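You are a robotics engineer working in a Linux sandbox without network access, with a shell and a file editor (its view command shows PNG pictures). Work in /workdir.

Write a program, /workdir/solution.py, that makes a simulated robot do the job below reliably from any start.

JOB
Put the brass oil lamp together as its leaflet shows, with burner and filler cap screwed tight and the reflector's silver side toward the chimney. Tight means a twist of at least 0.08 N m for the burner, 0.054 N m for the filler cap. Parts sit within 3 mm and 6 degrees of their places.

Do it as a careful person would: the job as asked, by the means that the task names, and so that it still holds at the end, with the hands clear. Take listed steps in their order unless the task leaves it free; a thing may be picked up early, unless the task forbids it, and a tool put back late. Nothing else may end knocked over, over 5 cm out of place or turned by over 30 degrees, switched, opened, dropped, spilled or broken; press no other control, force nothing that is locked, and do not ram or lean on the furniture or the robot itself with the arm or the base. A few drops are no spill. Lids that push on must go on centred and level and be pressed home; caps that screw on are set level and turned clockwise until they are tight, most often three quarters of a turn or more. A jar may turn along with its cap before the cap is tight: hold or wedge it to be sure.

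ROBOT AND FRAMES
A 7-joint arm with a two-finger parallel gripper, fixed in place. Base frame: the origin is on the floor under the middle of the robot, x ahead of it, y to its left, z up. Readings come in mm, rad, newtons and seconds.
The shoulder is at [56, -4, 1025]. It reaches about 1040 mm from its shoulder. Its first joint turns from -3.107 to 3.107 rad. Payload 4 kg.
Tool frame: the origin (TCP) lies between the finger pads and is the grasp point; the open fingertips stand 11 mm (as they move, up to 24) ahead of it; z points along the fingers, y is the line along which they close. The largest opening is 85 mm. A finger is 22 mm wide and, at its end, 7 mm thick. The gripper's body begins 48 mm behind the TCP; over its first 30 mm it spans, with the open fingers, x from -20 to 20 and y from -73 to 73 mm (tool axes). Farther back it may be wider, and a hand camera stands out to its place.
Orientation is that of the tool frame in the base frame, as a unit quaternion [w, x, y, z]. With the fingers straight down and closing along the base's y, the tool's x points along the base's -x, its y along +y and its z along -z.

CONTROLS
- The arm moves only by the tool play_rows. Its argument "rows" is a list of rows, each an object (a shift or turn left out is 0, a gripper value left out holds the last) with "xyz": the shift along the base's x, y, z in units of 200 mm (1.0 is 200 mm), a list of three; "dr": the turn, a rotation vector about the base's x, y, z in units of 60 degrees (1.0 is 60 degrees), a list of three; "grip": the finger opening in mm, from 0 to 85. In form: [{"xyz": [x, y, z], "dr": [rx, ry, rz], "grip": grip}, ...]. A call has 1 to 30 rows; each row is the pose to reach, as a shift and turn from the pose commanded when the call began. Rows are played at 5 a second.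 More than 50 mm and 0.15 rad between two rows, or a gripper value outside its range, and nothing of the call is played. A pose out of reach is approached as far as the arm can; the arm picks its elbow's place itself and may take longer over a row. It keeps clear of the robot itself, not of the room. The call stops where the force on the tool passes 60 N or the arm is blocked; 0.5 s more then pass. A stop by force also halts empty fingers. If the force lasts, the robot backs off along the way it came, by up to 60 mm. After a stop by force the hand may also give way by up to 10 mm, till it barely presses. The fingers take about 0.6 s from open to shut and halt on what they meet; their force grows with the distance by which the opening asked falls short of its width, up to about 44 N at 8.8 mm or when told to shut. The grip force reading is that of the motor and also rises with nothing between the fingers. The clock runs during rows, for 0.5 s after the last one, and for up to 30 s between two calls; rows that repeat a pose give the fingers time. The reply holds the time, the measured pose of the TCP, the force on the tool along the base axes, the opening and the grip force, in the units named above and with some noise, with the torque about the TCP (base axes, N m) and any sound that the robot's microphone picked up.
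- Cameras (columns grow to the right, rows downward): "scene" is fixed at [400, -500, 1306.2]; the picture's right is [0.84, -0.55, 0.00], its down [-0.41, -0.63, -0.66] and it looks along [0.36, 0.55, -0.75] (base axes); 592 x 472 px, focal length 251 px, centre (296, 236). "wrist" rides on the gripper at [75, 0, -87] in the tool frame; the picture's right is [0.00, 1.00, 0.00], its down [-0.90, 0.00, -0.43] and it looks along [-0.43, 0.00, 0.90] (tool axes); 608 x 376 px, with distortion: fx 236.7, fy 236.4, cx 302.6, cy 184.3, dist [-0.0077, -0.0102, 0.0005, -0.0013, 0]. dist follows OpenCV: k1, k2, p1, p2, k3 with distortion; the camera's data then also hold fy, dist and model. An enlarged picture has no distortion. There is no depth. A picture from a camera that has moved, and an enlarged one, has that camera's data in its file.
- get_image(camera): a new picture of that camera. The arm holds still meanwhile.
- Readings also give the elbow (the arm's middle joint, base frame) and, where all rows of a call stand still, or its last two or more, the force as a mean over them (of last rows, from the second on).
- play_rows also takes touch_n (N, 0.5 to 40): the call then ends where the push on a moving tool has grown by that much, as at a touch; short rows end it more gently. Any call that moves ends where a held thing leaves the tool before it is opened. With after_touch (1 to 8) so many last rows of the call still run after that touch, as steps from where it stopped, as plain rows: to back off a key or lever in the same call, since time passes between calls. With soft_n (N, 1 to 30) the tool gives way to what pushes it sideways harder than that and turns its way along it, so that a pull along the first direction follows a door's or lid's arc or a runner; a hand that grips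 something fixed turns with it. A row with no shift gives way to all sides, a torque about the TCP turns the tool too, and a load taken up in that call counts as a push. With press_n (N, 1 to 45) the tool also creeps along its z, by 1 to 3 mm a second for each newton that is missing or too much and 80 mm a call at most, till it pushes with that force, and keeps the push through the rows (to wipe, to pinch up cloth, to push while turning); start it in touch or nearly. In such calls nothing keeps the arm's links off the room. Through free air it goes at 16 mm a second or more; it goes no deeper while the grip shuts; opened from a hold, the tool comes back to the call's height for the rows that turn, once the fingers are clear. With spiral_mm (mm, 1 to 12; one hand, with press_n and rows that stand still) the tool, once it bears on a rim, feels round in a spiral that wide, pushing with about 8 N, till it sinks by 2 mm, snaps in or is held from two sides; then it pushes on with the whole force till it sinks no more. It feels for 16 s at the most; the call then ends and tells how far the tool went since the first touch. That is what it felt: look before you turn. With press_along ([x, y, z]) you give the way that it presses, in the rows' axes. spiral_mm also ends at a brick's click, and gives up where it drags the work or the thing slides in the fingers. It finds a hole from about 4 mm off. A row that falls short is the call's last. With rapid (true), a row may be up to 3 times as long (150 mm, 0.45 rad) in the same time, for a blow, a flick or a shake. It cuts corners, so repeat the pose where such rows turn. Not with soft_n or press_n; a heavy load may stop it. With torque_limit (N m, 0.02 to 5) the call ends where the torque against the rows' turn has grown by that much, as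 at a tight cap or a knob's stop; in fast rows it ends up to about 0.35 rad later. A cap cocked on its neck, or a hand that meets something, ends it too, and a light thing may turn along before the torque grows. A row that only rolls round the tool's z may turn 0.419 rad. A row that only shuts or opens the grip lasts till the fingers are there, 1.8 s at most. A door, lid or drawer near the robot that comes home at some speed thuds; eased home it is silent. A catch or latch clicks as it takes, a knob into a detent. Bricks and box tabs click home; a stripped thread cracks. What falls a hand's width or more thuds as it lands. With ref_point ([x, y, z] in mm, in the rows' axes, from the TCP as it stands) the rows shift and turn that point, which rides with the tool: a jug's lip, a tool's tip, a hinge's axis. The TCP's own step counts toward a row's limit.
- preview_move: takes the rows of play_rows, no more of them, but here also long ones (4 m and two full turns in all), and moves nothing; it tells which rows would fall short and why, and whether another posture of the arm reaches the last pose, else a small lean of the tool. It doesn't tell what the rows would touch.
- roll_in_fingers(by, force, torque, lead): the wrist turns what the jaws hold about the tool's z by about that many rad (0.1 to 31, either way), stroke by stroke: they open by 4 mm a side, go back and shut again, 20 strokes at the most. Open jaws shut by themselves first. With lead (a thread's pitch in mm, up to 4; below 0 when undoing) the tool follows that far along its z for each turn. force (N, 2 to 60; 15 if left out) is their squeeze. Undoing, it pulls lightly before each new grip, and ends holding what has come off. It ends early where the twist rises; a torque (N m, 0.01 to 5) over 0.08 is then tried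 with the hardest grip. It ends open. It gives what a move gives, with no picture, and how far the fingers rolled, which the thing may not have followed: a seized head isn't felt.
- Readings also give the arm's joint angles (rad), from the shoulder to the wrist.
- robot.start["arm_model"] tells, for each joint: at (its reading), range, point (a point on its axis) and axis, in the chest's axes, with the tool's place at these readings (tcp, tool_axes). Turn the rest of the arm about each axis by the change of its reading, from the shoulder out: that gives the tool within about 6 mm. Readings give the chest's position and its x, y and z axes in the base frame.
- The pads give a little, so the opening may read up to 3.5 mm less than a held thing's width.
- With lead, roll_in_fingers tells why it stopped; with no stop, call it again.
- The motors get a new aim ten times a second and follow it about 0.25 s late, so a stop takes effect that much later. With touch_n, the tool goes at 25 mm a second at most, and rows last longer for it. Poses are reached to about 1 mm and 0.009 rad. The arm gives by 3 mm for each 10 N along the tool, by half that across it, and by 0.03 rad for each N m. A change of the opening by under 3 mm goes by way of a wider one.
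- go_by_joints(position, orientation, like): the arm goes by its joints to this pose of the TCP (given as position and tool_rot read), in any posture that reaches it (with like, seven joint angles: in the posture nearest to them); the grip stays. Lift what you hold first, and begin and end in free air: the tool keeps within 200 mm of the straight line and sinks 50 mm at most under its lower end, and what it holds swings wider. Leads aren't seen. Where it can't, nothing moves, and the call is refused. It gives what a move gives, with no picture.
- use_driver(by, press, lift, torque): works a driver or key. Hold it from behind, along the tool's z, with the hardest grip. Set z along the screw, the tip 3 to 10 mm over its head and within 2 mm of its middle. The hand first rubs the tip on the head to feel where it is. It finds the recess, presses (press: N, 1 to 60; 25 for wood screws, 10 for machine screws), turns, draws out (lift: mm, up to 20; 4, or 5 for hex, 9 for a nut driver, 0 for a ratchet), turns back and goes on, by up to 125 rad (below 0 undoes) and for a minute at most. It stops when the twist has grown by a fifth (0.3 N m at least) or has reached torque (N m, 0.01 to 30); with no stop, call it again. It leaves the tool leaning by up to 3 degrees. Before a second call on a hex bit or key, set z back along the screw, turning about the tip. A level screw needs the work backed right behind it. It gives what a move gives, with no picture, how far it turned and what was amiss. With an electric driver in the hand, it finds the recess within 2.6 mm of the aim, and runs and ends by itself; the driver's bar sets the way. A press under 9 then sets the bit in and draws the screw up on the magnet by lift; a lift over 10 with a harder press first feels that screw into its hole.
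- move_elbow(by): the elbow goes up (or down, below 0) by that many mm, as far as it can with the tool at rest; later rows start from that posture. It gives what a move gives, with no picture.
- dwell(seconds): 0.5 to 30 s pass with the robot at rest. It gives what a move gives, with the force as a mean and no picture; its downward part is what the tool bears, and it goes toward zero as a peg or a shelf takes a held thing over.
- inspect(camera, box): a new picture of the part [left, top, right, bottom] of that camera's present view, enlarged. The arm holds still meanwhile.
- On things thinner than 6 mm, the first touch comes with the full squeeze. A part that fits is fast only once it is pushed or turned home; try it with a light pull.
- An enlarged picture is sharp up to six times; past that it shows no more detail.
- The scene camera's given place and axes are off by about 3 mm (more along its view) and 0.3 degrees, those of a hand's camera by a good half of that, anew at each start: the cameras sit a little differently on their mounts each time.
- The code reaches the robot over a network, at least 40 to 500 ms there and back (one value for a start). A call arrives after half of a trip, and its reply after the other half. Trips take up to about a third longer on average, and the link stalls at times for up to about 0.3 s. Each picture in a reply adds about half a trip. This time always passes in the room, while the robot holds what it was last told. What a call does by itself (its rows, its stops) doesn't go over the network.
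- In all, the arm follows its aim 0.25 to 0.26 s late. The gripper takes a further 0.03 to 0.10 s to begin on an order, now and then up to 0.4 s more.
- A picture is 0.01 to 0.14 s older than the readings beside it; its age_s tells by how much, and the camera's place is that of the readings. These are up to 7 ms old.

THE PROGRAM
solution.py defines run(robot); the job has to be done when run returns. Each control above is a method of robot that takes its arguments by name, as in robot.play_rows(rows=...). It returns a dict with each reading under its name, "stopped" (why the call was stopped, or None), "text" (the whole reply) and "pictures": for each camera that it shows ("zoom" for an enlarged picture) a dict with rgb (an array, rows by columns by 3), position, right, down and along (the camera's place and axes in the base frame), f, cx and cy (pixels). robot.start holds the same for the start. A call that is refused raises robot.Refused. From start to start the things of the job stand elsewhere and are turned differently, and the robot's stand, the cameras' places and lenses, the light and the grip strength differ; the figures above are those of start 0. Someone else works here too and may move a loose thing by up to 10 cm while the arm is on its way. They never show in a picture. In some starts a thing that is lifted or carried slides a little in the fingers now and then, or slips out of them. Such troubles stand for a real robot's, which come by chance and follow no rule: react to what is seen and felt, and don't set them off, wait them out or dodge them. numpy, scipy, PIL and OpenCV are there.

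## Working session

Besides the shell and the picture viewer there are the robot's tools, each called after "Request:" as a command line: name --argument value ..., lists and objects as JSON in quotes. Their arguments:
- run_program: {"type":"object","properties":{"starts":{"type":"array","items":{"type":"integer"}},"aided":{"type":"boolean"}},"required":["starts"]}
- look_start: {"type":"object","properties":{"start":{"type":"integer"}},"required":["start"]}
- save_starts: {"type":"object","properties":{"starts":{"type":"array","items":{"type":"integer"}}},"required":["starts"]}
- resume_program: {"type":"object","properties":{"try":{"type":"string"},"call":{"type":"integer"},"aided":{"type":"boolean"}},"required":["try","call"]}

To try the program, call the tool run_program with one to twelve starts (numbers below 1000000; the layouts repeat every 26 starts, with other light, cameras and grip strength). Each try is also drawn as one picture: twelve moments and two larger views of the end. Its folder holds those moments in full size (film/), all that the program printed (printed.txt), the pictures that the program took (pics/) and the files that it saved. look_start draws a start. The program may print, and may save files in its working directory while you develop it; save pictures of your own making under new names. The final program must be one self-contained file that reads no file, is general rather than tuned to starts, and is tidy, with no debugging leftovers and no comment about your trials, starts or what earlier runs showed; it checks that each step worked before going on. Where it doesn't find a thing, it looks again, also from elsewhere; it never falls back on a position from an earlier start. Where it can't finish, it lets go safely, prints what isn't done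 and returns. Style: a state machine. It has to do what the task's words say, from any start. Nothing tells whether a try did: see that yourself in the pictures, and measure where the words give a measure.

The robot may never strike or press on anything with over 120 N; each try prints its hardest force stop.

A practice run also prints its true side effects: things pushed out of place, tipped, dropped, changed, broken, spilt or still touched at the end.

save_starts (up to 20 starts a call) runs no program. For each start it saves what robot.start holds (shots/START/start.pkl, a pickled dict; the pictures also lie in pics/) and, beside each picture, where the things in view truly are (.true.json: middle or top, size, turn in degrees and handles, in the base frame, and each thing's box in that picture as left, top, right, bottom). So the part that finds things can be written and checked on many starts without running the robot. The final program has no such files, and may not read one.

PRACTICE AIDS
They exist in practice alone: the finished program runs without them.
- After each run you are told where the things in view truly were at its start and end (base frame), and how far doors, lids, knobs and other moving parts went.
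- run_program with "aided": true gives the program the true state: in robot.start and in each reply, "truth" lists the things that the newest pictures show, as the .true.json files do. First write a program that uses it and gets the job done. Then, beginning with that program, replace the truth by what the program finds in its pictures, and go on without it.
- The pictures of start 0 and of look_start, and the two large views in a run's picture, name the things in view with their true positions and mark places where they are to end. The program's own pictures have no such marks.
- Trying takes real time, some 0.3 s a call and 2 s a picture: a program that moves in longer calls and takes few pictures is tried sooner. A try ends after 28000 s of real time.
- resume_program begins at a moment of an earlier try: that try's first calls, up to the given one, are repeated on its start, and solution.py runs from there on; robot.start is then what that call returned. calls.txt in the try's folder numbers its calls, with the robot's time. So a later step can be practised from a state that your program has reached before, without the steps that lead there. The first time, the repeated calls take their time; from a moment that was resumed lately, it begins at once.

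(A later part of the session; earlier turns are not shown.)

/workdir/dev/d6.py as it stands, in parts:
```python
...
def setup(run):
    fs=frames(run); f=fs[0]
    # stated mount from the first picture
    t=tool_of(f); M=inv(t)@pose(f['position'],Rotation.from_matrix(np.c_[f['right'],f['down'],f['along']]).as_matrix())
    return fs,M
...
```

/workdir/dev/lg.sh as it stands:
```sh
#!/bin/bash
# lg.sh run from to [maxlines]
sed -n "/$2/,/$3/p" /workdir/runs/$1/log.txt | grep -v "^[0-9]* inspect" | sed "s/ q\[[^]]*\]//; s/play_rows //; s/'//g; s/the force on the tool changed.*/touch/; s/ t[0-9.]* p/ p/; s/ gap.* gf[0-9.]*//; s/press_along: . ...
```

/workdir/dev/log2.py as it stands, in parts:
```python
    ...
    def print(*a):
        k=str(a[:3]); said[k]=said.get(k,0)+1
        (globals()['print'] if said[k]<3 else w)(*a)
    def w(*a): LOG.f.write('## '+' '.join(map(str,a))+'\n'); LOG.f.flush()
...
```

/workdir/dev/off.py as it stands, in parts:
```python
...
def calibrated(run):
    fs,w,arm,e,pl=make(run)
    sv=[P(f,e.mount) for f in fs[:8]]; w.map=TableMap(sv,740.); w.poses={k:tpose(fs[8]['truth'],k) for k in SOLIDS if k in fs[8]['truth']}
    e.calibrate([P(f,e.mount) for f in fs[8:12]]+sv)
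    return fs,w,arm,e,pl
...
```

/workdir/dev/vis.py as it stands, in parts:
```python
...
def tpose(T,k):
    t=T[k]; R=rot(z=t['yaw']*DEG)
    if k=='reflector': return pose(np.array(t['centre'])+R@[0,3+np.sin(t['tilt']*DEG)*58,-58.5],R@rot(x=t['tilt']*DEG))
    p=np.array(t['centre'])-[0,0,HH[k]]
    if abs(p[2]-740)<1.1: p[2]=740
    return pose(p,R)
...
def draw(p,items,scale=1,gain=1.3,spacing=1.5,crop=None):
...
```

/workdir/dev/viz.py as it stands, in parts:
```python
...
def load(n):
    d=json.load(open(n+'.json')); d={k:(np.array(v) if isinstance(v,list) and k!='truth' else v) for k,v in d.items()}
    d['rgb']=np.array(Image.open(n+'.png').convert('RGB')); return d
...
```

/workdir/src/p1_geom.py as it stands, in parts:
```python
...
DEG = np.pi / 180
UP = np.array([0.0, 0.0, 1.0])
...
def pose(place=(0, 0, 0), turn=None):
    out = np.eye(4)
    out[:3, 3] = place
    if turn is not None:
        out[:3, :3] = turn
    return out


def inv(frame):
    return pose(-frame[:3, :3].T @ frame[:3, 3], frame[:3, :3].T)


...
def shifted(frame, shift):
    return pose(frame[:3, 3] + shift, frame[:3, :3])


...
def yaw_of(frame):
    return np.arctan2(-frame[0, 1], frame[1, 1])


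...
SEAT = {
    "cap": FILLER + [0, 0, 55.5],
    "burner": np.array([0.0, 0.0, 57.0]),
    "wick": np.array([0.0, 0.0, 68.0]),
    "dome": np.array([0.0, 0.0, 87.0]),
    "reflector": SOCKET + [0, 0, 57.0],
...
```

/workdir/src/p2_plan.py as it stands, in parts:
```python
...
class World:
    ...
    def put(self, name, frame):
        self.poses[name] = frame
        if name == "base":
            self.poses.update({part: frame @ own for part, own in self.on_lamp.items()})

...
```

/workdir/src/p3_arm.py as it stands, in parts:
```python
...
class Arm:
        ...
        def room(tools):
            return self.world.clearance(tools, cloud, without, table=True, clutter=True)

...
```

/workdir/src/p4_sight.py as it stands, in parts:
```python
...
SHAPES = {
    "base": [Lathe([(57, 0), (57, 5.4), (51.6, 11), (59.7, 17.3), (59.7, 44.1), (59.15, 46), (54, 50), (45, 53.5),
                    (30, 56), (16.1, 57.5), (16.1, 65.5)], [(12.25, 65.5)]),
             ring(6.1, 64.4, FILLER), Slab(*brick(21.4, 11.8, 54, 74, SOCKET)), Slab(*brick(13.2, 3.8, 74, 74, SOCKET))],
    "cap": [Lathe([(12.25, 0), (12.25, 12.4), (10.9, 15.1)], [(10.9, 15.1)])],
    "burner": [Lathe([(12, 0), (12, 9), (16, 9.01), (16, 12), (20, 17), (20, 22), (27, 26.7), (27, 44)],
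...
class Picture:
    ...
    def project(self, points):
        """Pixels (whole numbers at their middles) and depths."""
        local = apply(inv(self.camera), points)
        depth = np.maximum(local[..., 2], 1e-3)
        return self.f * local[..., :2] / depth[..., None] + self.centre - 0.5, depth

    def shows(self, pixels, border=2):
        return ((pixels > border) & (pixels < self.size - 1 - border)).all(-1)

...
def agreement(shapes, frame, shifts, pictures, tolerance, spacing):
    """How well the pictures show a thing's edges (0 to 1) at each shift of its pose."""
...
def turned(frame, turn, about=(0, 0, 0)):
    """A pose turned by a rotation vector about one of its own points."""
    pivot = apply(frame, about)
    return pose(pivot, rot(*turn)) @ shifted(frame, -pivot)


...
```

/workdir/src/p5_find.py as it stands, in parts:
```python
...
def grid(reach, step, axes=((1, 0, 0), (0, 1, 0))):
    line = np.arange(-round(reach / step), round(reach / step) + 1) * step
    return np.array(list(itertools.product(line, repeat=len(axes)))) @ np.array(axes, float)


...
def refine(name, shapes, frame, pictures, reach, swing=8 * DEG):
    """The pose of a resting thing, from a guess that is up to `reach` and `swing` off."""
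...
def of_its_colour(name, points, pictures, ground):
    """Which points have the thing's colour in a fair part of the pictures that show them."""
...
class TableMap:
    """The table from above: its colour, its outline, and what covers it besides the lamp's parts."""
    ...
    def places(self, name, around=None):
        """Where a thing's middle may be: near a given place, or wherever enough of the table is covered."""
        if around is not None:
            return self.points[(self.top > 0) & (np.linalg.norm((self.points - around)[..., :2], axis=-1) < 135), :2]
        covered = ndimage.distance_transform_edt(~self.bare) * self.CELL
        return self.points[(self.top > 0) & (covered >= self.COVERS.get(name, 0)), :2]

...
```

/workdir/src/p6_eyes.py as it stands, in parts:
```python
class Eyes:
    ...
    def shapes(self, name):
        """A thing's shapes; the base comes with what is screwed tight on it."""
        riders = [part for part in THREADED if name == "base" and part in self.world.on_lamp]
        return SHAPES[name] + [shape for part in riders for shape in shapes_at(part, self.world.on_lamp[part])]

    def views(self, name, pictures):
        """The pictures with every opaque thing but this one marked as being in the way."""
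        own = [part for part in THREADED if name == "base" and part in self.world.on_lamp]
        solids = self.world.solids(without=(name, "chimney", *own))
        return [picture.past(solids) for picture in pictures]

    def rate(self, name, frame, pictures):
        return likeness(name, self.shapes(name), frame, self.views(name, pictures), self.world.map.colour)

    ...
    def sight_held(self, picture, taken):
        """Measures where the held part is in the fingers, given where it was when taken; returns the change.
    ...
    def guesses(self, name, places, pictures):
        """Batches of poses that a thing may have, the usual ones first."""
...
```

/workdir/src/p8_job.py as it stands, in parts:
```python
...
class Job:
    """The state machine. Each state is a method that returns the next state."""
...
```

View /workdir/runs/026_start0/film.png

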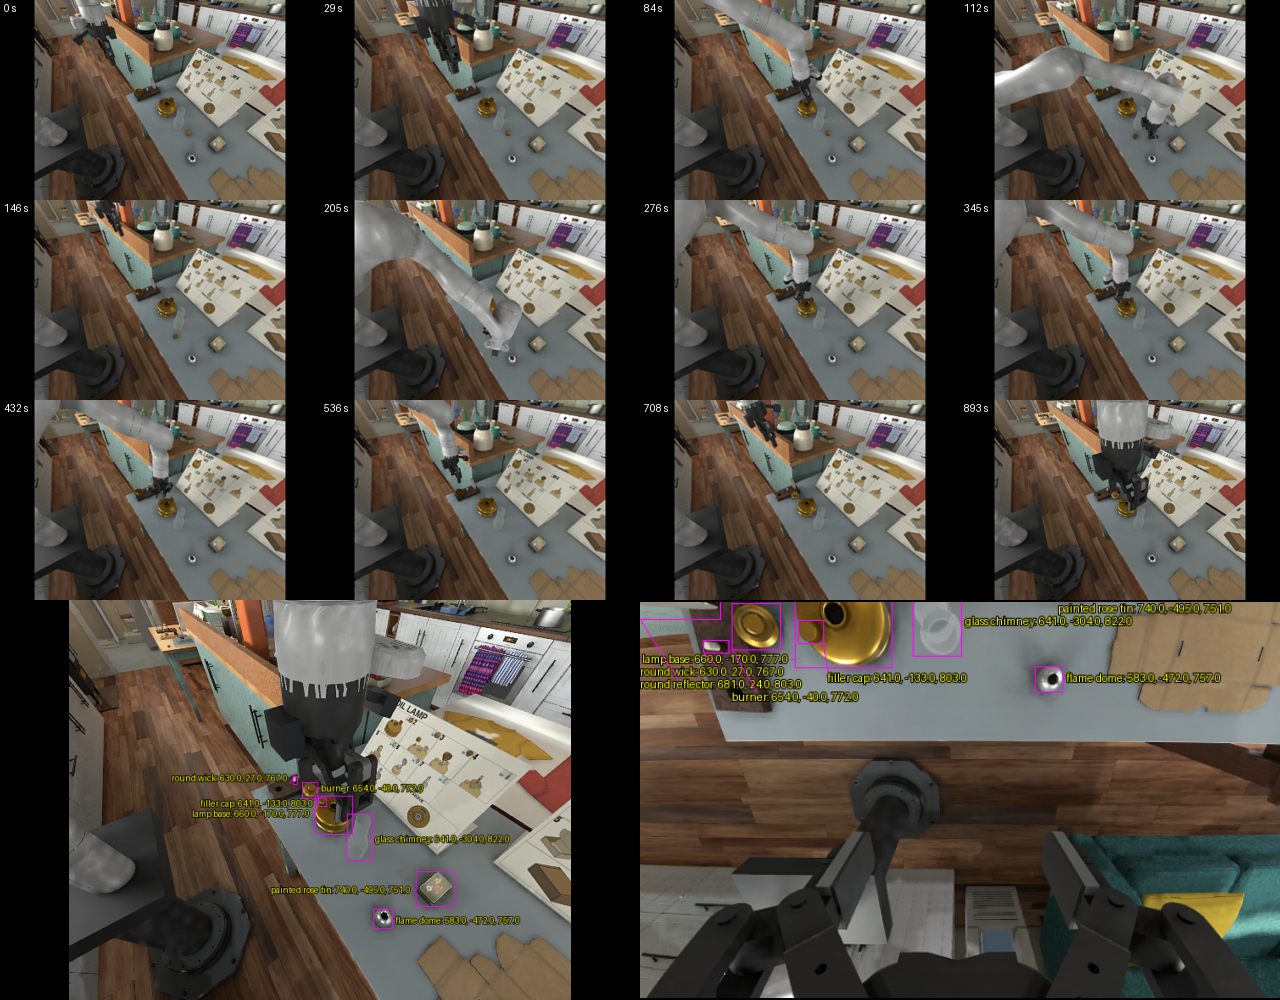

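```bash
cd /workdir && cat > dev/d14.py <<'E'
from off import *
run='runs/026_start0'; fs,w,arm,e,pl=calibrated(run); dz=(w.table-740)*UP; ims=[]
for f in [f for f in fs if f['tag']=='REGRIP cap'][:2]:
    T=f['truth']; p=P(f,e.mount); B=shifted(tpose(T,'base'),dz); w.poses={'base':B,'cap':B@pose(SEAT['cap']+[0,0,2])}
    print([round(float(agreement(SHAPES['base'],turned(B,a*DEG*UP),grid(1,1),e.views('base',[p]),1,4).max()),2) for a in range(-15,16,3)])
    ims.append(draw(e.views('base',[p])[0],[('base',B)],1.2,spacing=3))
for f in [f for f in fs if f['tag']=='SURVEY burner'][:8]:
    p=P(f,e.mount); q=p.project(np.array(f['truth']['burner']['centre']))[0]
    if p.shows(q,45) and len(ims)<6: q=q.astype(int); ims.append(cv2.resize(np.clip(p.d['rgb'][max(q[1]-55,0):q[1]+55,max(q[0]-85,0):q[0]+85]*1.3,0,255).astype(np.uint8),None,fx=4,fy=4,interpolation=cv2.INTER_CUBIC))
cat(ims,'/tmp/a.png',2); print(fs[-1]['truth']['burner'])
E
python dev/d14.py;  dev/lg.sh 026_start0 "STATE LOCATE burner" "STATE SURVEY burner" 400 | grep -v "n: [2-9], g: [0-9.]*, d: .-\?[01]\.[0-9], -\?[01]\.[0-9], -\?[01]\.[0-9].}" | sed -n '/STATE PICK/,$p' | grep -v "check base\|grasp" | cut -c1-150 | head -70
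```

```text
[0.79, 0.8, 0.81, 0.81, 0.8, 0.8, 0.81, 0.81, 0.8, 0.8, 0.8]
[0.79, 0.78, 0.8, 0.8, 0.81, 0.8, 0.8, 0.8, 0.8, 0.8, 0.76]
{'name': 'burner', 'centre': [654.0, -40.0, 772.0], 'size': [55.0, 55.0, 45.0], 'yaw': -138.0, 'tilt': 150, 'foot_top_z': [733.0, 811.0]}
## STATE PICK burner @232
233 {touch_n: 5, n: 12, g: 72.0, d: [0.5, 0.3, -41.2]} p[564.8, 31.9, 818.2] F[0.2, -0.8, -0.3] Tz0.0 
234 {touch_n: 5, n: 6, g: 72.0, d: [0.3, -1.3, -19.7]} p[564.7, 29.8, 800.0] F[0.0, -0.9, -0.4] Tz-0.03 
## check burner True 0.83 [564.8  30.3 751.4] d [-0.3 -0.3  0. ] yaw -93.6 tilt 0.0 vs truth [-0.2  0.3 -1.1]
241 {n: 5, g: 0.0, d: [0.0, 0.0, 28.0]} p[564.2, 31.1, 826.4] F[0.7, -0.1, -1.0] Tz-0.01 
      truth burner [564.0, 31.0, 803.0] y-94.0 t0
## STATE CARRY burner @241
242 {n: 7, g: 0.0, d: [0.0, 0.0, 61.0]} p[564.5, 31.9, 885.6] F[0.3, -0.1, -0.6] Tz-0.01 [stopped in row 7: the held thing left the tool; the commande
      truth burner [565.0, 28.0, 778.0] y-98.0 t32
## RECOVER burner the burner slipped out of the fingers
## STATE RECOVER burner @242
244 {n: 5, g: 64.0, d: [0.0, 0.0, 25.0]} p[564.6, 32.2, 910.9] F[-0.1, -0.4, -0.1] Tz0.0 
## STATE SURVEY burner @244
## STATE LOCATE burner @268
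270 {n: 8, g: 72.0, d: [0.0, 0.0, -136.9]} p[484.3, 161.5, 996.4] F[-0.2, 0.2, -0.6] Tz-0.05 
271 {n: 9, g: 72.0, d: [79.5, -134.9, 2.0]} p[563.3, 25.8, 997.6] F[-0.5, -0.5, -0.2] Tz0.01 
272 {n: 8, g: 72.0, d: [0.5, 0.8, -137.6]} p[563.9, 25.2, 859.1] F[0.7, 0.2, -0.2] Tz0.0 
## check burner True 0.56 [568.7  22.6 751.4] d [ 4.9 -4.   0. ] yaw -93.5 tilt 0.0 vs truth [ 3.7 -5.4 -4.1]
## STATE LOCATE burner @273
275 {n: 2, g: 72.0, d: [4.7, -2.6, 0.7]} p[567.8, 21.9, 860.5] F[-0.2, 0.1, -0.2] Tz0.02 
## check burner True 0.53 [567.8  21.6 751.4] d [-0.9 -1.   0. ] yaw -93.5 tilt 0.0 vs truth [ 2.8 -6.4 -4.1]
## STATE PICK burner @276
277 {touch_n: 5, n: 12, g: 72.0, d: [0.0, -0.3, -40.5]} p[570.8, 21.8, 818.5] F[-0.2, 0.6, 0.0] Tz0.01 
278 {touch_n: 5, n: 7, g: 72.0, d: [-3.0, -0.2, -20.0]} p[566.8, 22.4, 799.1] F[0.7, 0.1, 1.1] Tz0.0 
## check burner False 0.29 [567.8  21.6 751.4] d [0. 0. 0.] yaw -93.5 tilt 0.0 vs truth [ 2.8 -6.4 -4.1]
285 {n: 4, g: 72.0, d: [0.0, -0.0, 21.2]} p[567.8, 21.7, 821.3] F[-1.4, 0.0, -0.5] Tz-0.01 
## TROUBLE PICK the burner moved as the hand came down -> LOCATE
## STATE LOCATE burner @285
287 {n: 6, g: 72.0, d: [0.0, 0.0, 39.1]} p[568.8, 21.6, 858.8] F[-0.6, 0.9, 0.8] Tz-0.02 
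## check burner True 0.53 [567.9  21.7 751.4] d [0.  0.1 0. ] yaw -93.5 tilt 0.0 vs truth [ 2.9 -6.3 -4.1]
## STATE PICK burner @288
289 {touch_n: 5, n: 11, g: 72.0, d: [-0.9, 0.1, -38.8]} p[566.7, 21.0, 820.3] F[-0.9, -1.3, -0.2] Tz0.0 
290 {touch_n: 5, n: 7, g: 72.0, d: [1.2, 0.7, -21.8]} p[568.6, 21.5, 798.2] F[0.9, -0.7, -0.3] Tz0.02 
## check burner False 0.29 [567.9  21.7 751.4] d [0. 0. 0.] yaw -93.5 tilt 0.0 vs truth [ 2.9 -6.3 -4.1]
293 {n: 4, g: 72.0, d: [-0.1, 0.0, 21.8]} p[567.2, 22.5, 821.7] F[1.0, 0.6, 0.8] Tz0.01 
## TROUBLE PICK the burner moved as the hand came down -> LOCATE
## STATE LOCATE burner @293
295 {n: 6, g: 72.0, d: [0.0, 0.0, 38.6]} p[568.5, 22.8, 859.5] F[-0.5, -0.2, -0.6] Tz-0.02 
## check burner True 0.54 [568.   21.8 751.4] d [0.1 0.1 0. ] yaw -93.5 tilt 0.0 vs truth [ 3.  -6.2 -4.1]
## STATE PICK burner @297
298 {touch_n: 5, n: 12, g: 72.0, d: [-0.1, -0.3, -40.6]} p[566.0, 21.1, 819.3] F[0.1, -0.8, -0.4] Tz-0.01 
299 {touch_n: 5, n: 7, g: 72.0, d: [2.0, 0.7, -20.8]} p[568.9, 23.0, 798.1] F[-0.5, -0.2, -0.2] Tz-0.03 
## check burner False 0.33 [568.   21.8 751.4] d [0. 0. 0.] yaw -93.5 tilt 0.0 vs truth [ 3.  -6.2 -4.1]
      truth burner [565.0, 29.0, 778.0] y-99.0 t34
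303 {n: 5, g: 0.0, d: [0.0, 0.0, 28.0]} p[569.0, 21.1, 826.8] F[-0.1, -0.3, -0.5] Tz0.0 
      truth burner [566.0, 28.0, 806.0] y-99.0 t34
## STATE CARRY burner @303
304 {n: 7, g: 0.0, d: [0.0, 0.0, 60.4]} p[570.0, 21.4, 886.1] F[-0.8, -0.1, -0.5] Tz-0.02 
      truth burner [567.0, 29.0, 866.0] y-99.0 t33
305 {n: 23, g: 0.0, d: [93.1, -194.9, 1.1]} p[661.1, -173.6, 888.6] F[0.4, -0.6, -1.0] Tz-0.01 
      truth burner [655.0, -178.0, 869.0] y5.0 t34
306 {n: 5, g: 0.0, d: [14.8, -26.3, -1.4]} p[674.9, -200.2, 886.9] F[-0.3, 0.9, -0.8] Tz-0.01 
      truth burner [670.0, -206.0, 866.0] y19.0 t34
## held burner 0.39 [ 1.4 -0.4 59.1] d [ 1.5 -0.4 11.8] tilt 2.3 vs truth [  4.4   5.8 -16.7]
## SLID burner [ 1.5 -0.4 11.8] tilt 2.3
## STATE CARRY burner @308
309 {n: 2, g: 0.0, d: [0.0, 0.0, 12.1]} p[675.6, -200.5, 900.2] F[0.0, -0.1, -0.6] Tz-0.02 
      truth burner [671.0, -207.0, 880.0] y19.0 t34
310 {n: 23, g: 0.0, d: [-46.3, 40.1, -1.2]} p[629.8, -161.0, 898.2] F[-0.4, -0.7, -0.6] Tz0.01 
      truth burner [628.0, -153.0, 878.0] y-116.0 t34
      truth burner [627.0, -151.0, 880.0] y-118.0 t34
## held burner 0.40 [ 2.8 -0.2 58.3] d [ 1.4  0.3 -0.8] tilt 0.6 vs truth [  1.2  -8.2 -16.2]
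## STATE INSERT burner @313
314 {touch_n: 5, n: 13, g: 0.0, d: [32.3, -10.6, -31.4]} p[637.9, -161.7, 890.8] F[-0.8, -0.6, 0.1] Tz-0.01 [stopped in row 5: the held thing left the
      truth burner [639.0, -55.0, 775.0] y-122.0 t127
## RECOVER burner the burner slipped out of the fingers
## STATE RECOVER burner @314
      truth burner [654.0, -40.0, 772.0] y-138.0 t150
316 {n: 5, g: 64.0, d: [0.0, 0.0, 25.0]} p[638.2, -161.5, 916.1] F[0.5, 0.0, 0.9] Tz0.01 
## STATE VERIFY burner @316
```

View /tmp/a.png

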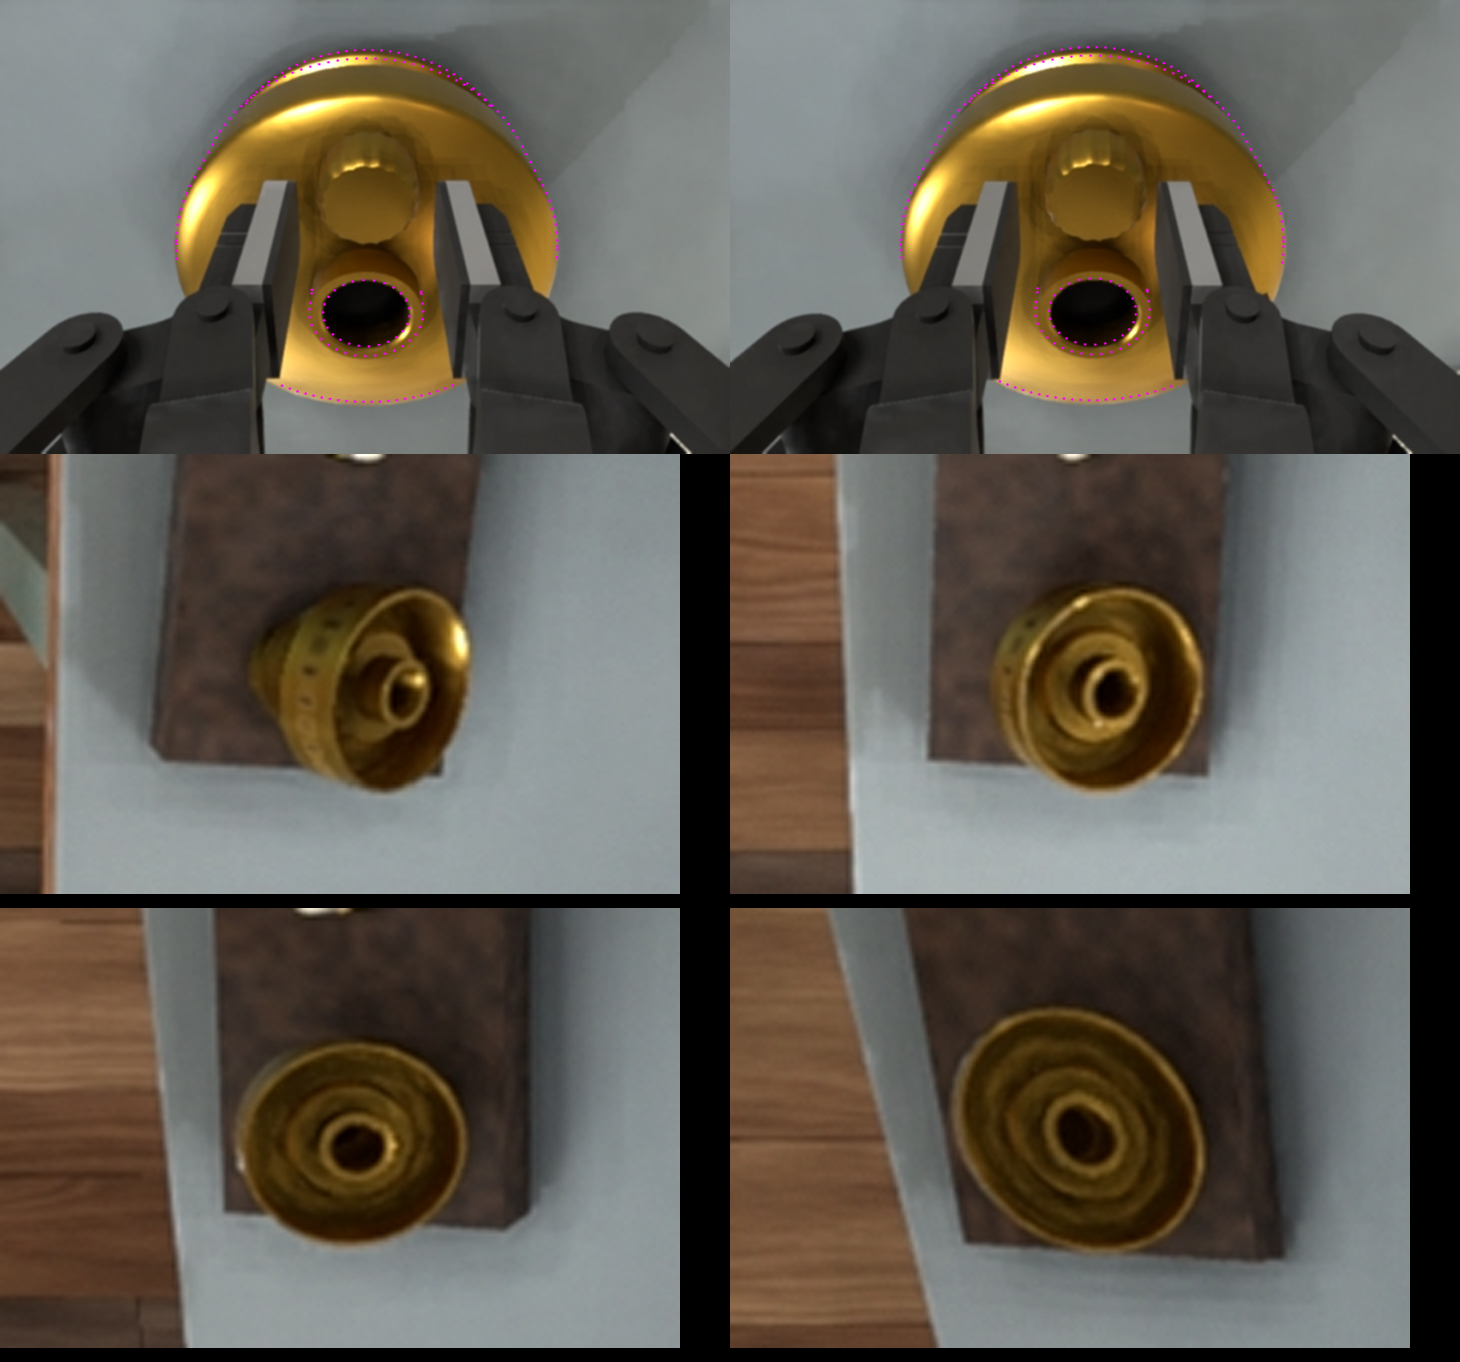

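```bash
cd /workdir && cat > dev/slides.py <<'E'
import sys,re,numpy as np
for run in sys.argv[1:]:
    part=None; held=False; T={}; ref=None; L=open(run+'/log.txt').read().split('\n'); i=0; t0=0
    for i,l in enumerate(L):
        m=re.match(r'## STATE (\w+) (\w+)',l)
        if m:
            st,part=m[1],m[2]
            if st in('SCREW','RELEASE','REGRIP','SURVEY','VERIFY'): held=False
        m=re.match(r"\s+truth (\w+) \[(.*)\] y\S+ t(\S+)",l)
        if m: T[m[1]]=(np.array(eval(m[2])),float(m[3]))
        m=re.match(r"(\d+) play_rows (\{.*?\}) t(\S+) p\[(.*?)\]",l)
        if not m: continue
        o=eval(m[2]); p=np.array(eval(m[4])); t=float(m[3]); j=i+1; new=None
        while j<len(L) and L[j].startswith('      truth'):
            k=re.match(r"\s+truth (\w+) \[(.*)\] y\S+ t(\S+)",L[j]); j+=1
            if k[1]==part: new=(np.array(eval(k[2])),float(k[3]))
        if st=='PICK' and o['g']==0 and o['d'][2]==28:
            held=True; t0=tp; z0=pp[2]
            ref={'cap':16.7,'burner':17.5,'wick':36,'dome':21,'reflector':47,'chimney':68.4}[part]; first=True
        if held and new:
            d=np.linalg.norm(new[0]-p)
            if first and part in T: ref=np.linalg.norm(T[part][0]-pp)
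            if first and part not in T: ref=None
            first=False
            if ref is not None and abs(d-ref)>2.6: print(run[5:],part,m[1],st,f'+{d-ref:.0f}mm tilt {new[1]} t {tp-t0:.1f}-{t-t0:.1f} rise {pp[2]-z0:.0f}-{p[2]-z0:.0f} move {o["d"]}','LEFT' if 'left the' in l else '')
            if ref is None: print('   first',run[5:],part,round(d,1)) if abs(d-{'cap':19,'burner':25,'wick':36,'dome':21,'reflector':47,'chimney':68.4}[part])>2.6 else 0
            ref=d
            if 'left the' in l: held=False
        pp=p; tp=t
E
python dev/slides.py runs/018* runs/019* runs/021* runs/026*
```

```text
   first 018_start5 cap 22.7
018_start5 cap 183 PICK +4mm tilt 20.0 t 0.0-1.6 rise 0-29 move [0.0, 0.0, 28.0] 
018_start5 cap 238 RECOVER +92mm tilt 0.0 t 79.4-81.1 rise 43-69 move [0.0, 0.0, 25.0] 
   first 019_start5 cap 21.7
019_start9 cap 45 CARRY +3mm tilt 1.0 t 3.8-9.0 rise 102-101 move [148.5, 240.2, -0.9] 
019_start9 cap 72 PUT_BACK +-7mm tilt 0.0 t 54.9-57.1 rise 126-55 move [-0.7, 0.7, -81.2] 
019_start9 cap 145 PUT_BACK +3mm tilt 0.0 t 158.7-160.5 rise 78-57 move [0.2, 0.2, -33.4] 
   first 021_start13 burner 28.5
   first 021_start13 chimney 90.2
021_start13 chimney 343 PUT_BACK +4mm tilt 0.0 t 49.2-52.4 rise 199-46 move [78.3, -18.5, -154.1] 
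021_start13 chimney 408 RECOVER +4mm tilt 0.0 t 159.6-161.4 rise 28-53 move [-9.7, 2.2, 25.0] 
   first 021_start7 cap 21.9
   first 021_start7 burner 29.7
021_start7 reflector 322 CARRY +4mm tilt 1.0 t 4.4-8.6 rise 164-166 move [-31.3, -321.5, 1.2] 
026_start0 burner 242 CARRY +84mm tilt 32.0 t 1.8-4.6 rise 28-87 move [0.0, 0.0, 61.0] LEFT
026_start0 burner 314 INSERT +136mm tilt 127.0 t 21.4-25.7 rise 101-92 move [32.3, -10.6, -31.4] LEFT
   first 026_start10 cap 24.7
   first 026_start10 burner 29.1
   first 026_start10 wick 40.7
   first 026_start10 dome 24.7
   first 026_start10 chimney 71.4
026_start11 reflector 261 PICK +5mm tilt 0.0 t 0.0-1.6 rise 0-29 move [0.0, 0.0, 28.0] 
026_start11 reflector 264 CARRY +6mm tilt 0.0 t 7.0-10.0 rise 103-104 move [133.1, -116.6, 2.4] 
026_start11 reflector 376 CARRY +5mm tilt 1.0 t 4.0-7.0 rise 105-106 move [-104.1, -144.6, -0.1] 
026_start11 reflector 380 CARRY +5mm tilt 1.0 t 10.0-13.2 rise 104-114 move [0.0, 0.0, 8.9] 
026_start12 reflector 250 INSERT +7mm tilt 1.0 t 8.6-15.2 rise 106-75 move [52.9, 4.4, -30.6] 
   first 026_start12 chimney 87.9
026_start12 chimney 290 CARRY +4mm tilt 0.0 t 2.1-5.1 rise 29-171 move [-31.9, 24.2, 143.4] 
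026_start13 reflector 290 CARRY +6mm tilt 1.0 t 4.3-8.5 rise 103-107 move [-162.5, -110.6, 1.8] 
   first 026_start14 cap 21.6
   first 026_start14 dome 23.7
026_start4 reflector 283 CARRY +7mm tilt 0.0 t 3.9-8.6 rise 105-105 move [-38.6, -170.0, -0.3] 
```

```bash
cd /workdir && grep -n "left the\|slipped" runs/0{18,19,21,26}*/log.txt | cut -c1-60; dev/lg.sh 019_start5 "STATE PICK reflector" "STATE SURVEY" 22 | tail -16; grep -h "sound\|thud\|click" runs/026*/log.txt | sed 's/.*\[\(.*\)\]$/\1/' | cut -c1-150 | sed 's/[0-9.]\+/N/g' | sort | uniq -c
```

```text
runs/018_start5/log.txt:438:## RECOVER cap the cap slipped o
runs/018_start5/log.txt:439:## STATE RECOVER cap the cap sli
runs/018_start5/log.txt:442:## STATE VERIFY cap the cap slip
runs/019_start9/log.txt:365:## RECOVER cap the cap slipped o
runs/019_start9/log.txt:366:## STATE RECOVER cap the cap sli
runs/019_start9/log.txt:369:## STATE SURVEY cap the cap slip
runs/026_start0/log.txt:365:242 play_rows {'n': 7, 'g': 0.0,
runs/026_start0/log.txt:367:## RECOVER burner the burner sli
runs/026_start0/log.txt:486:314 play_rows {'touch_n': 5, 'n'
runs/026_start0/log.txt:488:## RECOVER burner the burner sli
257 {n: 5, g: 0.0, d: [0.0, 0.0, 28.0]} p[569.1, 218.0, 879.1] F[0.9, 0.2, -0.8] Tz0.01 
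      truth reflector [571.0, 218.0, 831.0] y-82.0 t0
## STATE CARRY reflector 
258 {n: 9, g: 0.0, d: [0.0, 0.0, 112.4]} p[569.4, 216.7, 991.4] F[0.4, 1.1, -0.6] Tz-0.02 
      truth reflector [571.0, 217.0, 943.0] y-82.0 t0
259 {n: 15, g: 0.0, d: [-94.6, -56.8, 0.1]} p[473.9, 159.9, 991.4] F[0.2, -0.5, -0.6] Tz-0.01 
      truth reflector [474.0, 158.0, 943.0] y-152.0 t0
260 {n: 15, g: 0.0, d: [14.8, -109.9, 0.1]} p[489.3, 50.7, 991.5] F[0.6, 0.1, -0.8] Tz-0.03 
      truth reflector [488.0, 50.0, 943.0] y126.0 t0
261 {n: 6, g: 0.0, d: [-0.6, -0.7, -35.0]} p[489.2, 50.0, 955.9] F[0.3, 0.8, -0.8] Tz-0.04 
      truth reflector [488.0, 50.0, 908.0] y126.0 t1
## held reflector 0.76 [ -6.4   4.8 116.3] d [-6.5  0.3 10.3] tilt 1.0 vs truth [-3.3  3.8 -9.9]
## SLID reflector [-6.5  0.3 10.3] tilt 1.0
## check base True 0.74 [536.   56.6 740.6] d [-0.1 -0.4  0. ] yaw 125.7 tilt 0.0 vs truth [ 0.  -0.4  0.6]
## STATE CARRY reflector 
263 {n: 6, g: 0.0, d: [0.0, 0.0, 26.0]} p[488.7, 50.0, 982.6] F[0.8, 0.1, 0.0] Tz-0.03 
```

```bash
cd /workdir && for s in 4 10; do echo == $s; grep "^##" runs/026_start$s/log.txt | grep "find\|table\|RECOVER\|TROUBLE\|check.*False" | cut -c4-120 | head -34; done; echo; dev/lg.sh 026_start13 "STATE LOCATE cap" "STATE SURVEY" 12 | grep "truth"
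```

```text
== 4
find base True 0.72 [677.  -65.8 740. ] yaw 12 tilt 0 vs truth [-1.   0.2  0. ]
find block True 0.85 [605.1 115.3 740. ] yaw 111 tilt 0 vs truth [ 0.1 -0.7  0. ]
find reflector True 0.75 [658.9 135.7 745. ] yaw -68 tilt 0 vs truth [-1.1 -2.6  0.5]
find burner True 0.87 [ 492.  -174.3  740. ] yaw -0 tilt 0 vs truth [-1.   0.7  0.5]
find wick True 0.78 [608.9 118.  744. ] yaw -69 tilt 0 vs truth [-1.1 -0.   0.5]
find chimney True 0.64 [ 592.1 -200.6  740. ] yaw -0 tilt 0 vs truth [-0.9  2.4  0.5]
find dome True 0.56 [ 471.  -330.1  758.5] yaw -9 tilt 91 vs truth [ -75.2 -307.7    1.4]
find cap False
RECOVER cap the cap was not found
STATE RECOVER cap @18
find base True 0.72 [677.1 -65.  740. ] yaw 12 tilt 0 vs truth [-0.9  1.   0. ]
find block True 0.78 [605.2 115.1 740. ] yaw 111 tilt 0 vs truth [ 0.2 -0.9  0. ]
find reflector True 0.79 [659.7 136.8 745. ] yaw -68 tilt 0 vs truth [-0.2 -1.3  0.5]
find burner True 0.90 [ 492.3 -174.9  740. ] yaw -0 tilt 0 vs truth [-0.7  0.1  0.5]
find wick True 0.74 [608.8 118.2 744. ] yaw -69 tilt 0 vs truth [-1.2  0.2  0.5]
find chimney True 0.65 [ 592.4 -202.5  740. ] yaw -0 tilt 0 vs truth [-0.6  0.5  0.5]
find dome True 0.62 [ 488.2 -318.2  758.5] yaw -92 tilt 90 vs truth [ -75.3 -310.2    1.6]
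find cap True 0.52 [ 711.2 -337.   740. ] yaw -0 tilt 0 vs truth [231.2   7.    0.5]
table 740.02 mount [ 77.64  -0.3  -91.  ]
check cap False 0.10 [ 711.2 -337.   740. ] d [0. 0. 0.] yaw -0.0 tilt 0.0 vs truth [231.2   7.    0.5]
TROUBLE LOCATE the cap is not where it was -> SURVEY
find base True 0.81 [677.4 -66.3 740. ] yaw 12 tilt 0 vs truth [-0.6 -0.3  0. ]
find block True 0.86 [605.3 116.2 740. ] yaw 112 tilt 0 vs truth [0.3 0.2 0. ]
find reflector True 0.84 [660.1 137.7 745. ] yaw -68 tilt 0 vs truth [ 0.3 -0.5  0.5]
find burner True 0.89 [ 491.6 -176.1  740. ] yaw -0 tilt 0 vs truth [-1.4 -1.1  0.5]
find wick True 0.83 [608.9 118.2 744. ] yaw -68 tilt 0 vs truth [-1.1  0.2  0.5]
find chimney True 0.74 [ 593.3 -202.4  740. ] yaw -0 tilt 0 vs truth [0.3 0.6 0.5]
find dome True 0.61 [563.2 -25.3 740. ] yaw -0 tilt 0 vs truth [ 0.2 -0.3  0. ]
find cap True 0.90 [ 480.1 -343.7  740. ] yaw -0 tilt 0 vs truth [0.1 0.3 0.5]
== 10
find base True 0.76 [731.9  -5.  740. ] yaw -84 tilt 0 vs truth [-2.1 -5.   0. ]
find block True 0.87 [653.3 120.1 740. ] yaw 92 tilt 0 vs truth [-1.7 -4.9  0. ]
find reflector True 0.86 [712.4 122.4 745. ] yaw -88 tilt 0 vs truth [-0.9 -4.8  0.5]
find burner True 0.84 [780.  154.4 740. ] yaw -0 tilt 0 vs truth [-2.  -4.6  0.5]
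find wick True 0.80 [657.9 120.6 744. ] yaw -88 tilt 0 vs truth [-2.1 -4.4  0.5]
find chimney True 0.63 [ 625.5 -140.6  740. ] yaw -0 tilt 0 vs truth [-1.5 -4.6  0.5]
find dome True 0.70 [ 717.5 -134.2  740. ] yaw -0 tilt 0 vs truth [-2.5 -4.2  0. ]
find cap True 0.86 [ 751.6 -231.6  740. ] yaw -0 tilt 0 vs truth [-2.4 -3.6  0.5]
table 743.06 mount [ 75.61  -2.84 -90.88]
find base False
find base False
find block True 0.82 [655.7 125.  743.1] yaw 92 tilt 0 vs truth [1.7 0.  3.1]
find reflector True 0.84 [713.1 127.7 748.1] yaw -87 tilt 1 vs truth [-0.7  0.5  3.5]
find chimney True 0.62 [ 627.  -136.   743.1] yaw -0 tilt 0 vs truth [0.  0.  3.6]
RECOVER reflector the base was not found
STATE RECOVER reflector @285
find base True 0.74 [ 6.951e+02 -6.000e-01  7.431e+02] yaw -85 tilt 0 vs truth [ 0.1 -1.6  3.1]
find block True 0.83 [655.1 124.8 743.1] yaw 92 tilt 0 vs truth [ 1.1 -0.2  3.1]
find reflector True 0.88 [713.6 127.6 748.1] yaw -88 tilt 1 vs truth [-0.1  0.4  3.5]
find chimney True 0.71 [ 626.9 -136.8  743.1] yaw -0 tilt 0 vs truth [-0.1 -0.8  3.6]

      truth cap [538.0, -120.0, 747.0] y-83.0 t0
## check cap False -0.00 [ 570.3 -161.5  738.3] d [0. 0. 0.] yaw -0.0 tilt 0.0 vs truth [ 32.3 -41.5  -1.2]
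```

```bash
cd /workdir && cat >> dev/off.py <<'E'
def snap(run,call):
    """job restored from a snapshot, and the frames"""
    import zlib
    fs,M=setup(run); s=int(run.split('start')[1])%26
    st=pickle.load(open(f'/workdir/shots/{s}/start.pkl','rb')); job=Job(types.SimpleNamespace(start=st))
    n=max(k for k in (int(p[-7:-4]) for p in glob.glob(run+'/snap*.bin')) if k<=call)
    d=pickle.loads(zlib.decompress(open(f'{run}/snap{n:03d}.bin','rb').read())); vars(job).update(d['job']); vars(job.world).update(d['world']); vars(job.arm).update(d['arm']); job.eyes.mount[:]=d['mount']
    m=job.world.map=TableMap.__new__(TableMap); vars(m).update(d['map']); m.room=m.room.astype(float)
    m.points=np.stack(np.meshgrid(*[np.arange(a,b,m.CELL) for a,b in zip(m.LOW,m.HIGH)],[job.world.table],indexing='ij'),-1)[:,:,0]
    return fs,job,job.world,job.eyes
def at(job,f):
    p=P(f,job.eyes.mount); job.arm.tool=p.tool; job.arm.gap=f['gap']
    if job.arm.held: job.world.put(job.arm.held,p.tool@job.arm.in_hand)
    return p
E
cat > dev/d15.py <<'E'
from off import *
run='runs/026_start10'; fs,job,w,e=snap(run,268); ims=[]
f=[f for f in fs if f['tag'].startswith('DRAW')][-1]; print(f['call'],f['truth']['base'],list(w.on_lamp))
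for ps,around in (([at(job,f)],job.arm.place),([P(g,e.mount) for g in fs if g['tag']=='SURVEY reflector'][:8],None)):
    if around is None: w.map=TableMap(ps,w.table); w.poses={}
    for k in w.on_lamp: w.poses.pop(k,None)
    v=e.views('base',ps); B=shifted(tpose(f['truth'],'base'),(w.table-740)*UP); print('true rate',e.rate('base',B,ps))
    pl=w.map.places('base',around); near=pl[np.linalg.norm(pl-B[:2,3],axis=1)<5]; print(len(pl),len(near),of_its_colour('base',np.c_[near,near[:,0]*0+w.table+37],v,w.map.colour))
    for b in e.guesses('base',pl,v):
        for F in b: G=refine('base',e.shapes('base'),F,v,4); print(F[:3,3],G[:3,3],yaw_of(G)/DEG,e.rate('base',G,ps))
    ims.append(draw(max(v,key=lambda p:-np.abs(p.project(B[:3,3])[0]-p.centre).sum()),[('base',B)],1.2,spacing=3))
run='runs/026_start11'; fs,job,w,e=snap(run,285)
for f in [f for f in fs if f['tag']=='CARRY reflector'][0:8:2]:
    fs,job,w,e=snap(run,f['call']-1); p=at(job,f); e.sight_held(p,job.taken); F=w.poses['reflector']; T=shifted(tpose(f['truth'],'reflector'),(w.table-740)*UP)
    print(f['call'],(inv(job.taken)@job.arm.in_hand)[:3,3],(inv(T)@F)[:3,3],e.rate('reflector',F,[p]),e.rate('reflector',refine('reflector',SHAPES['reflector'],T,e.views('reflector',[p]),2,0.02),[p]))
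    ims.append(draw(e.views('reflector',[p])[0],[('reflector',F)],1.2,spacing=3))
cat(ims,'/tmp/a.png',2)
E
python dev/d15.py
```

```text
262 {'name': 'lamp base', 'centre': [695.0, 1.0, 777.0], 'size': [120.0, 120.0, 74.0], 'yaw': -86.0, 'tilt': 0, 'foot_top_z': [740.0, 814.0]} ['cap', 'burner', 'wick', 'dome']
true rate 0.7177450365070974
6363 8 [False False False False False False False False]
[708.89   1.   743.06] [705.83  -2.14 743.06] -82.78705050408456 0.26990552501036397
[703.89  -8.   743.06] [700.97  -3.96 743.06] 24.24859437419234 0.35093728389238255
[705.89  13.   743.06] [703.86   8.85 743.06] -100.47906305585175 0.24805577381138136
true rate 0.727879413038497
777 0 []
265 [ 0.02 -0.82 -0.02] [-1.1 -0.3 10.9] 0.7569214456899155 0.7771634711133337
278 [  5.47  -0.71 -12.54] [ 3.36 -0.7  -2.01] 0.7879845257571719 0.7775067082804454
282 [-1.28 -1.04 -0.1 ] [-4.68 -3.35 10.82] 0.7818013598495966 0.5694935145165626
286 [ 0.81 -1.   -0.01] [-0.13 -1.4  10.81] 0.7531285096149245 0.7269113189799331
```

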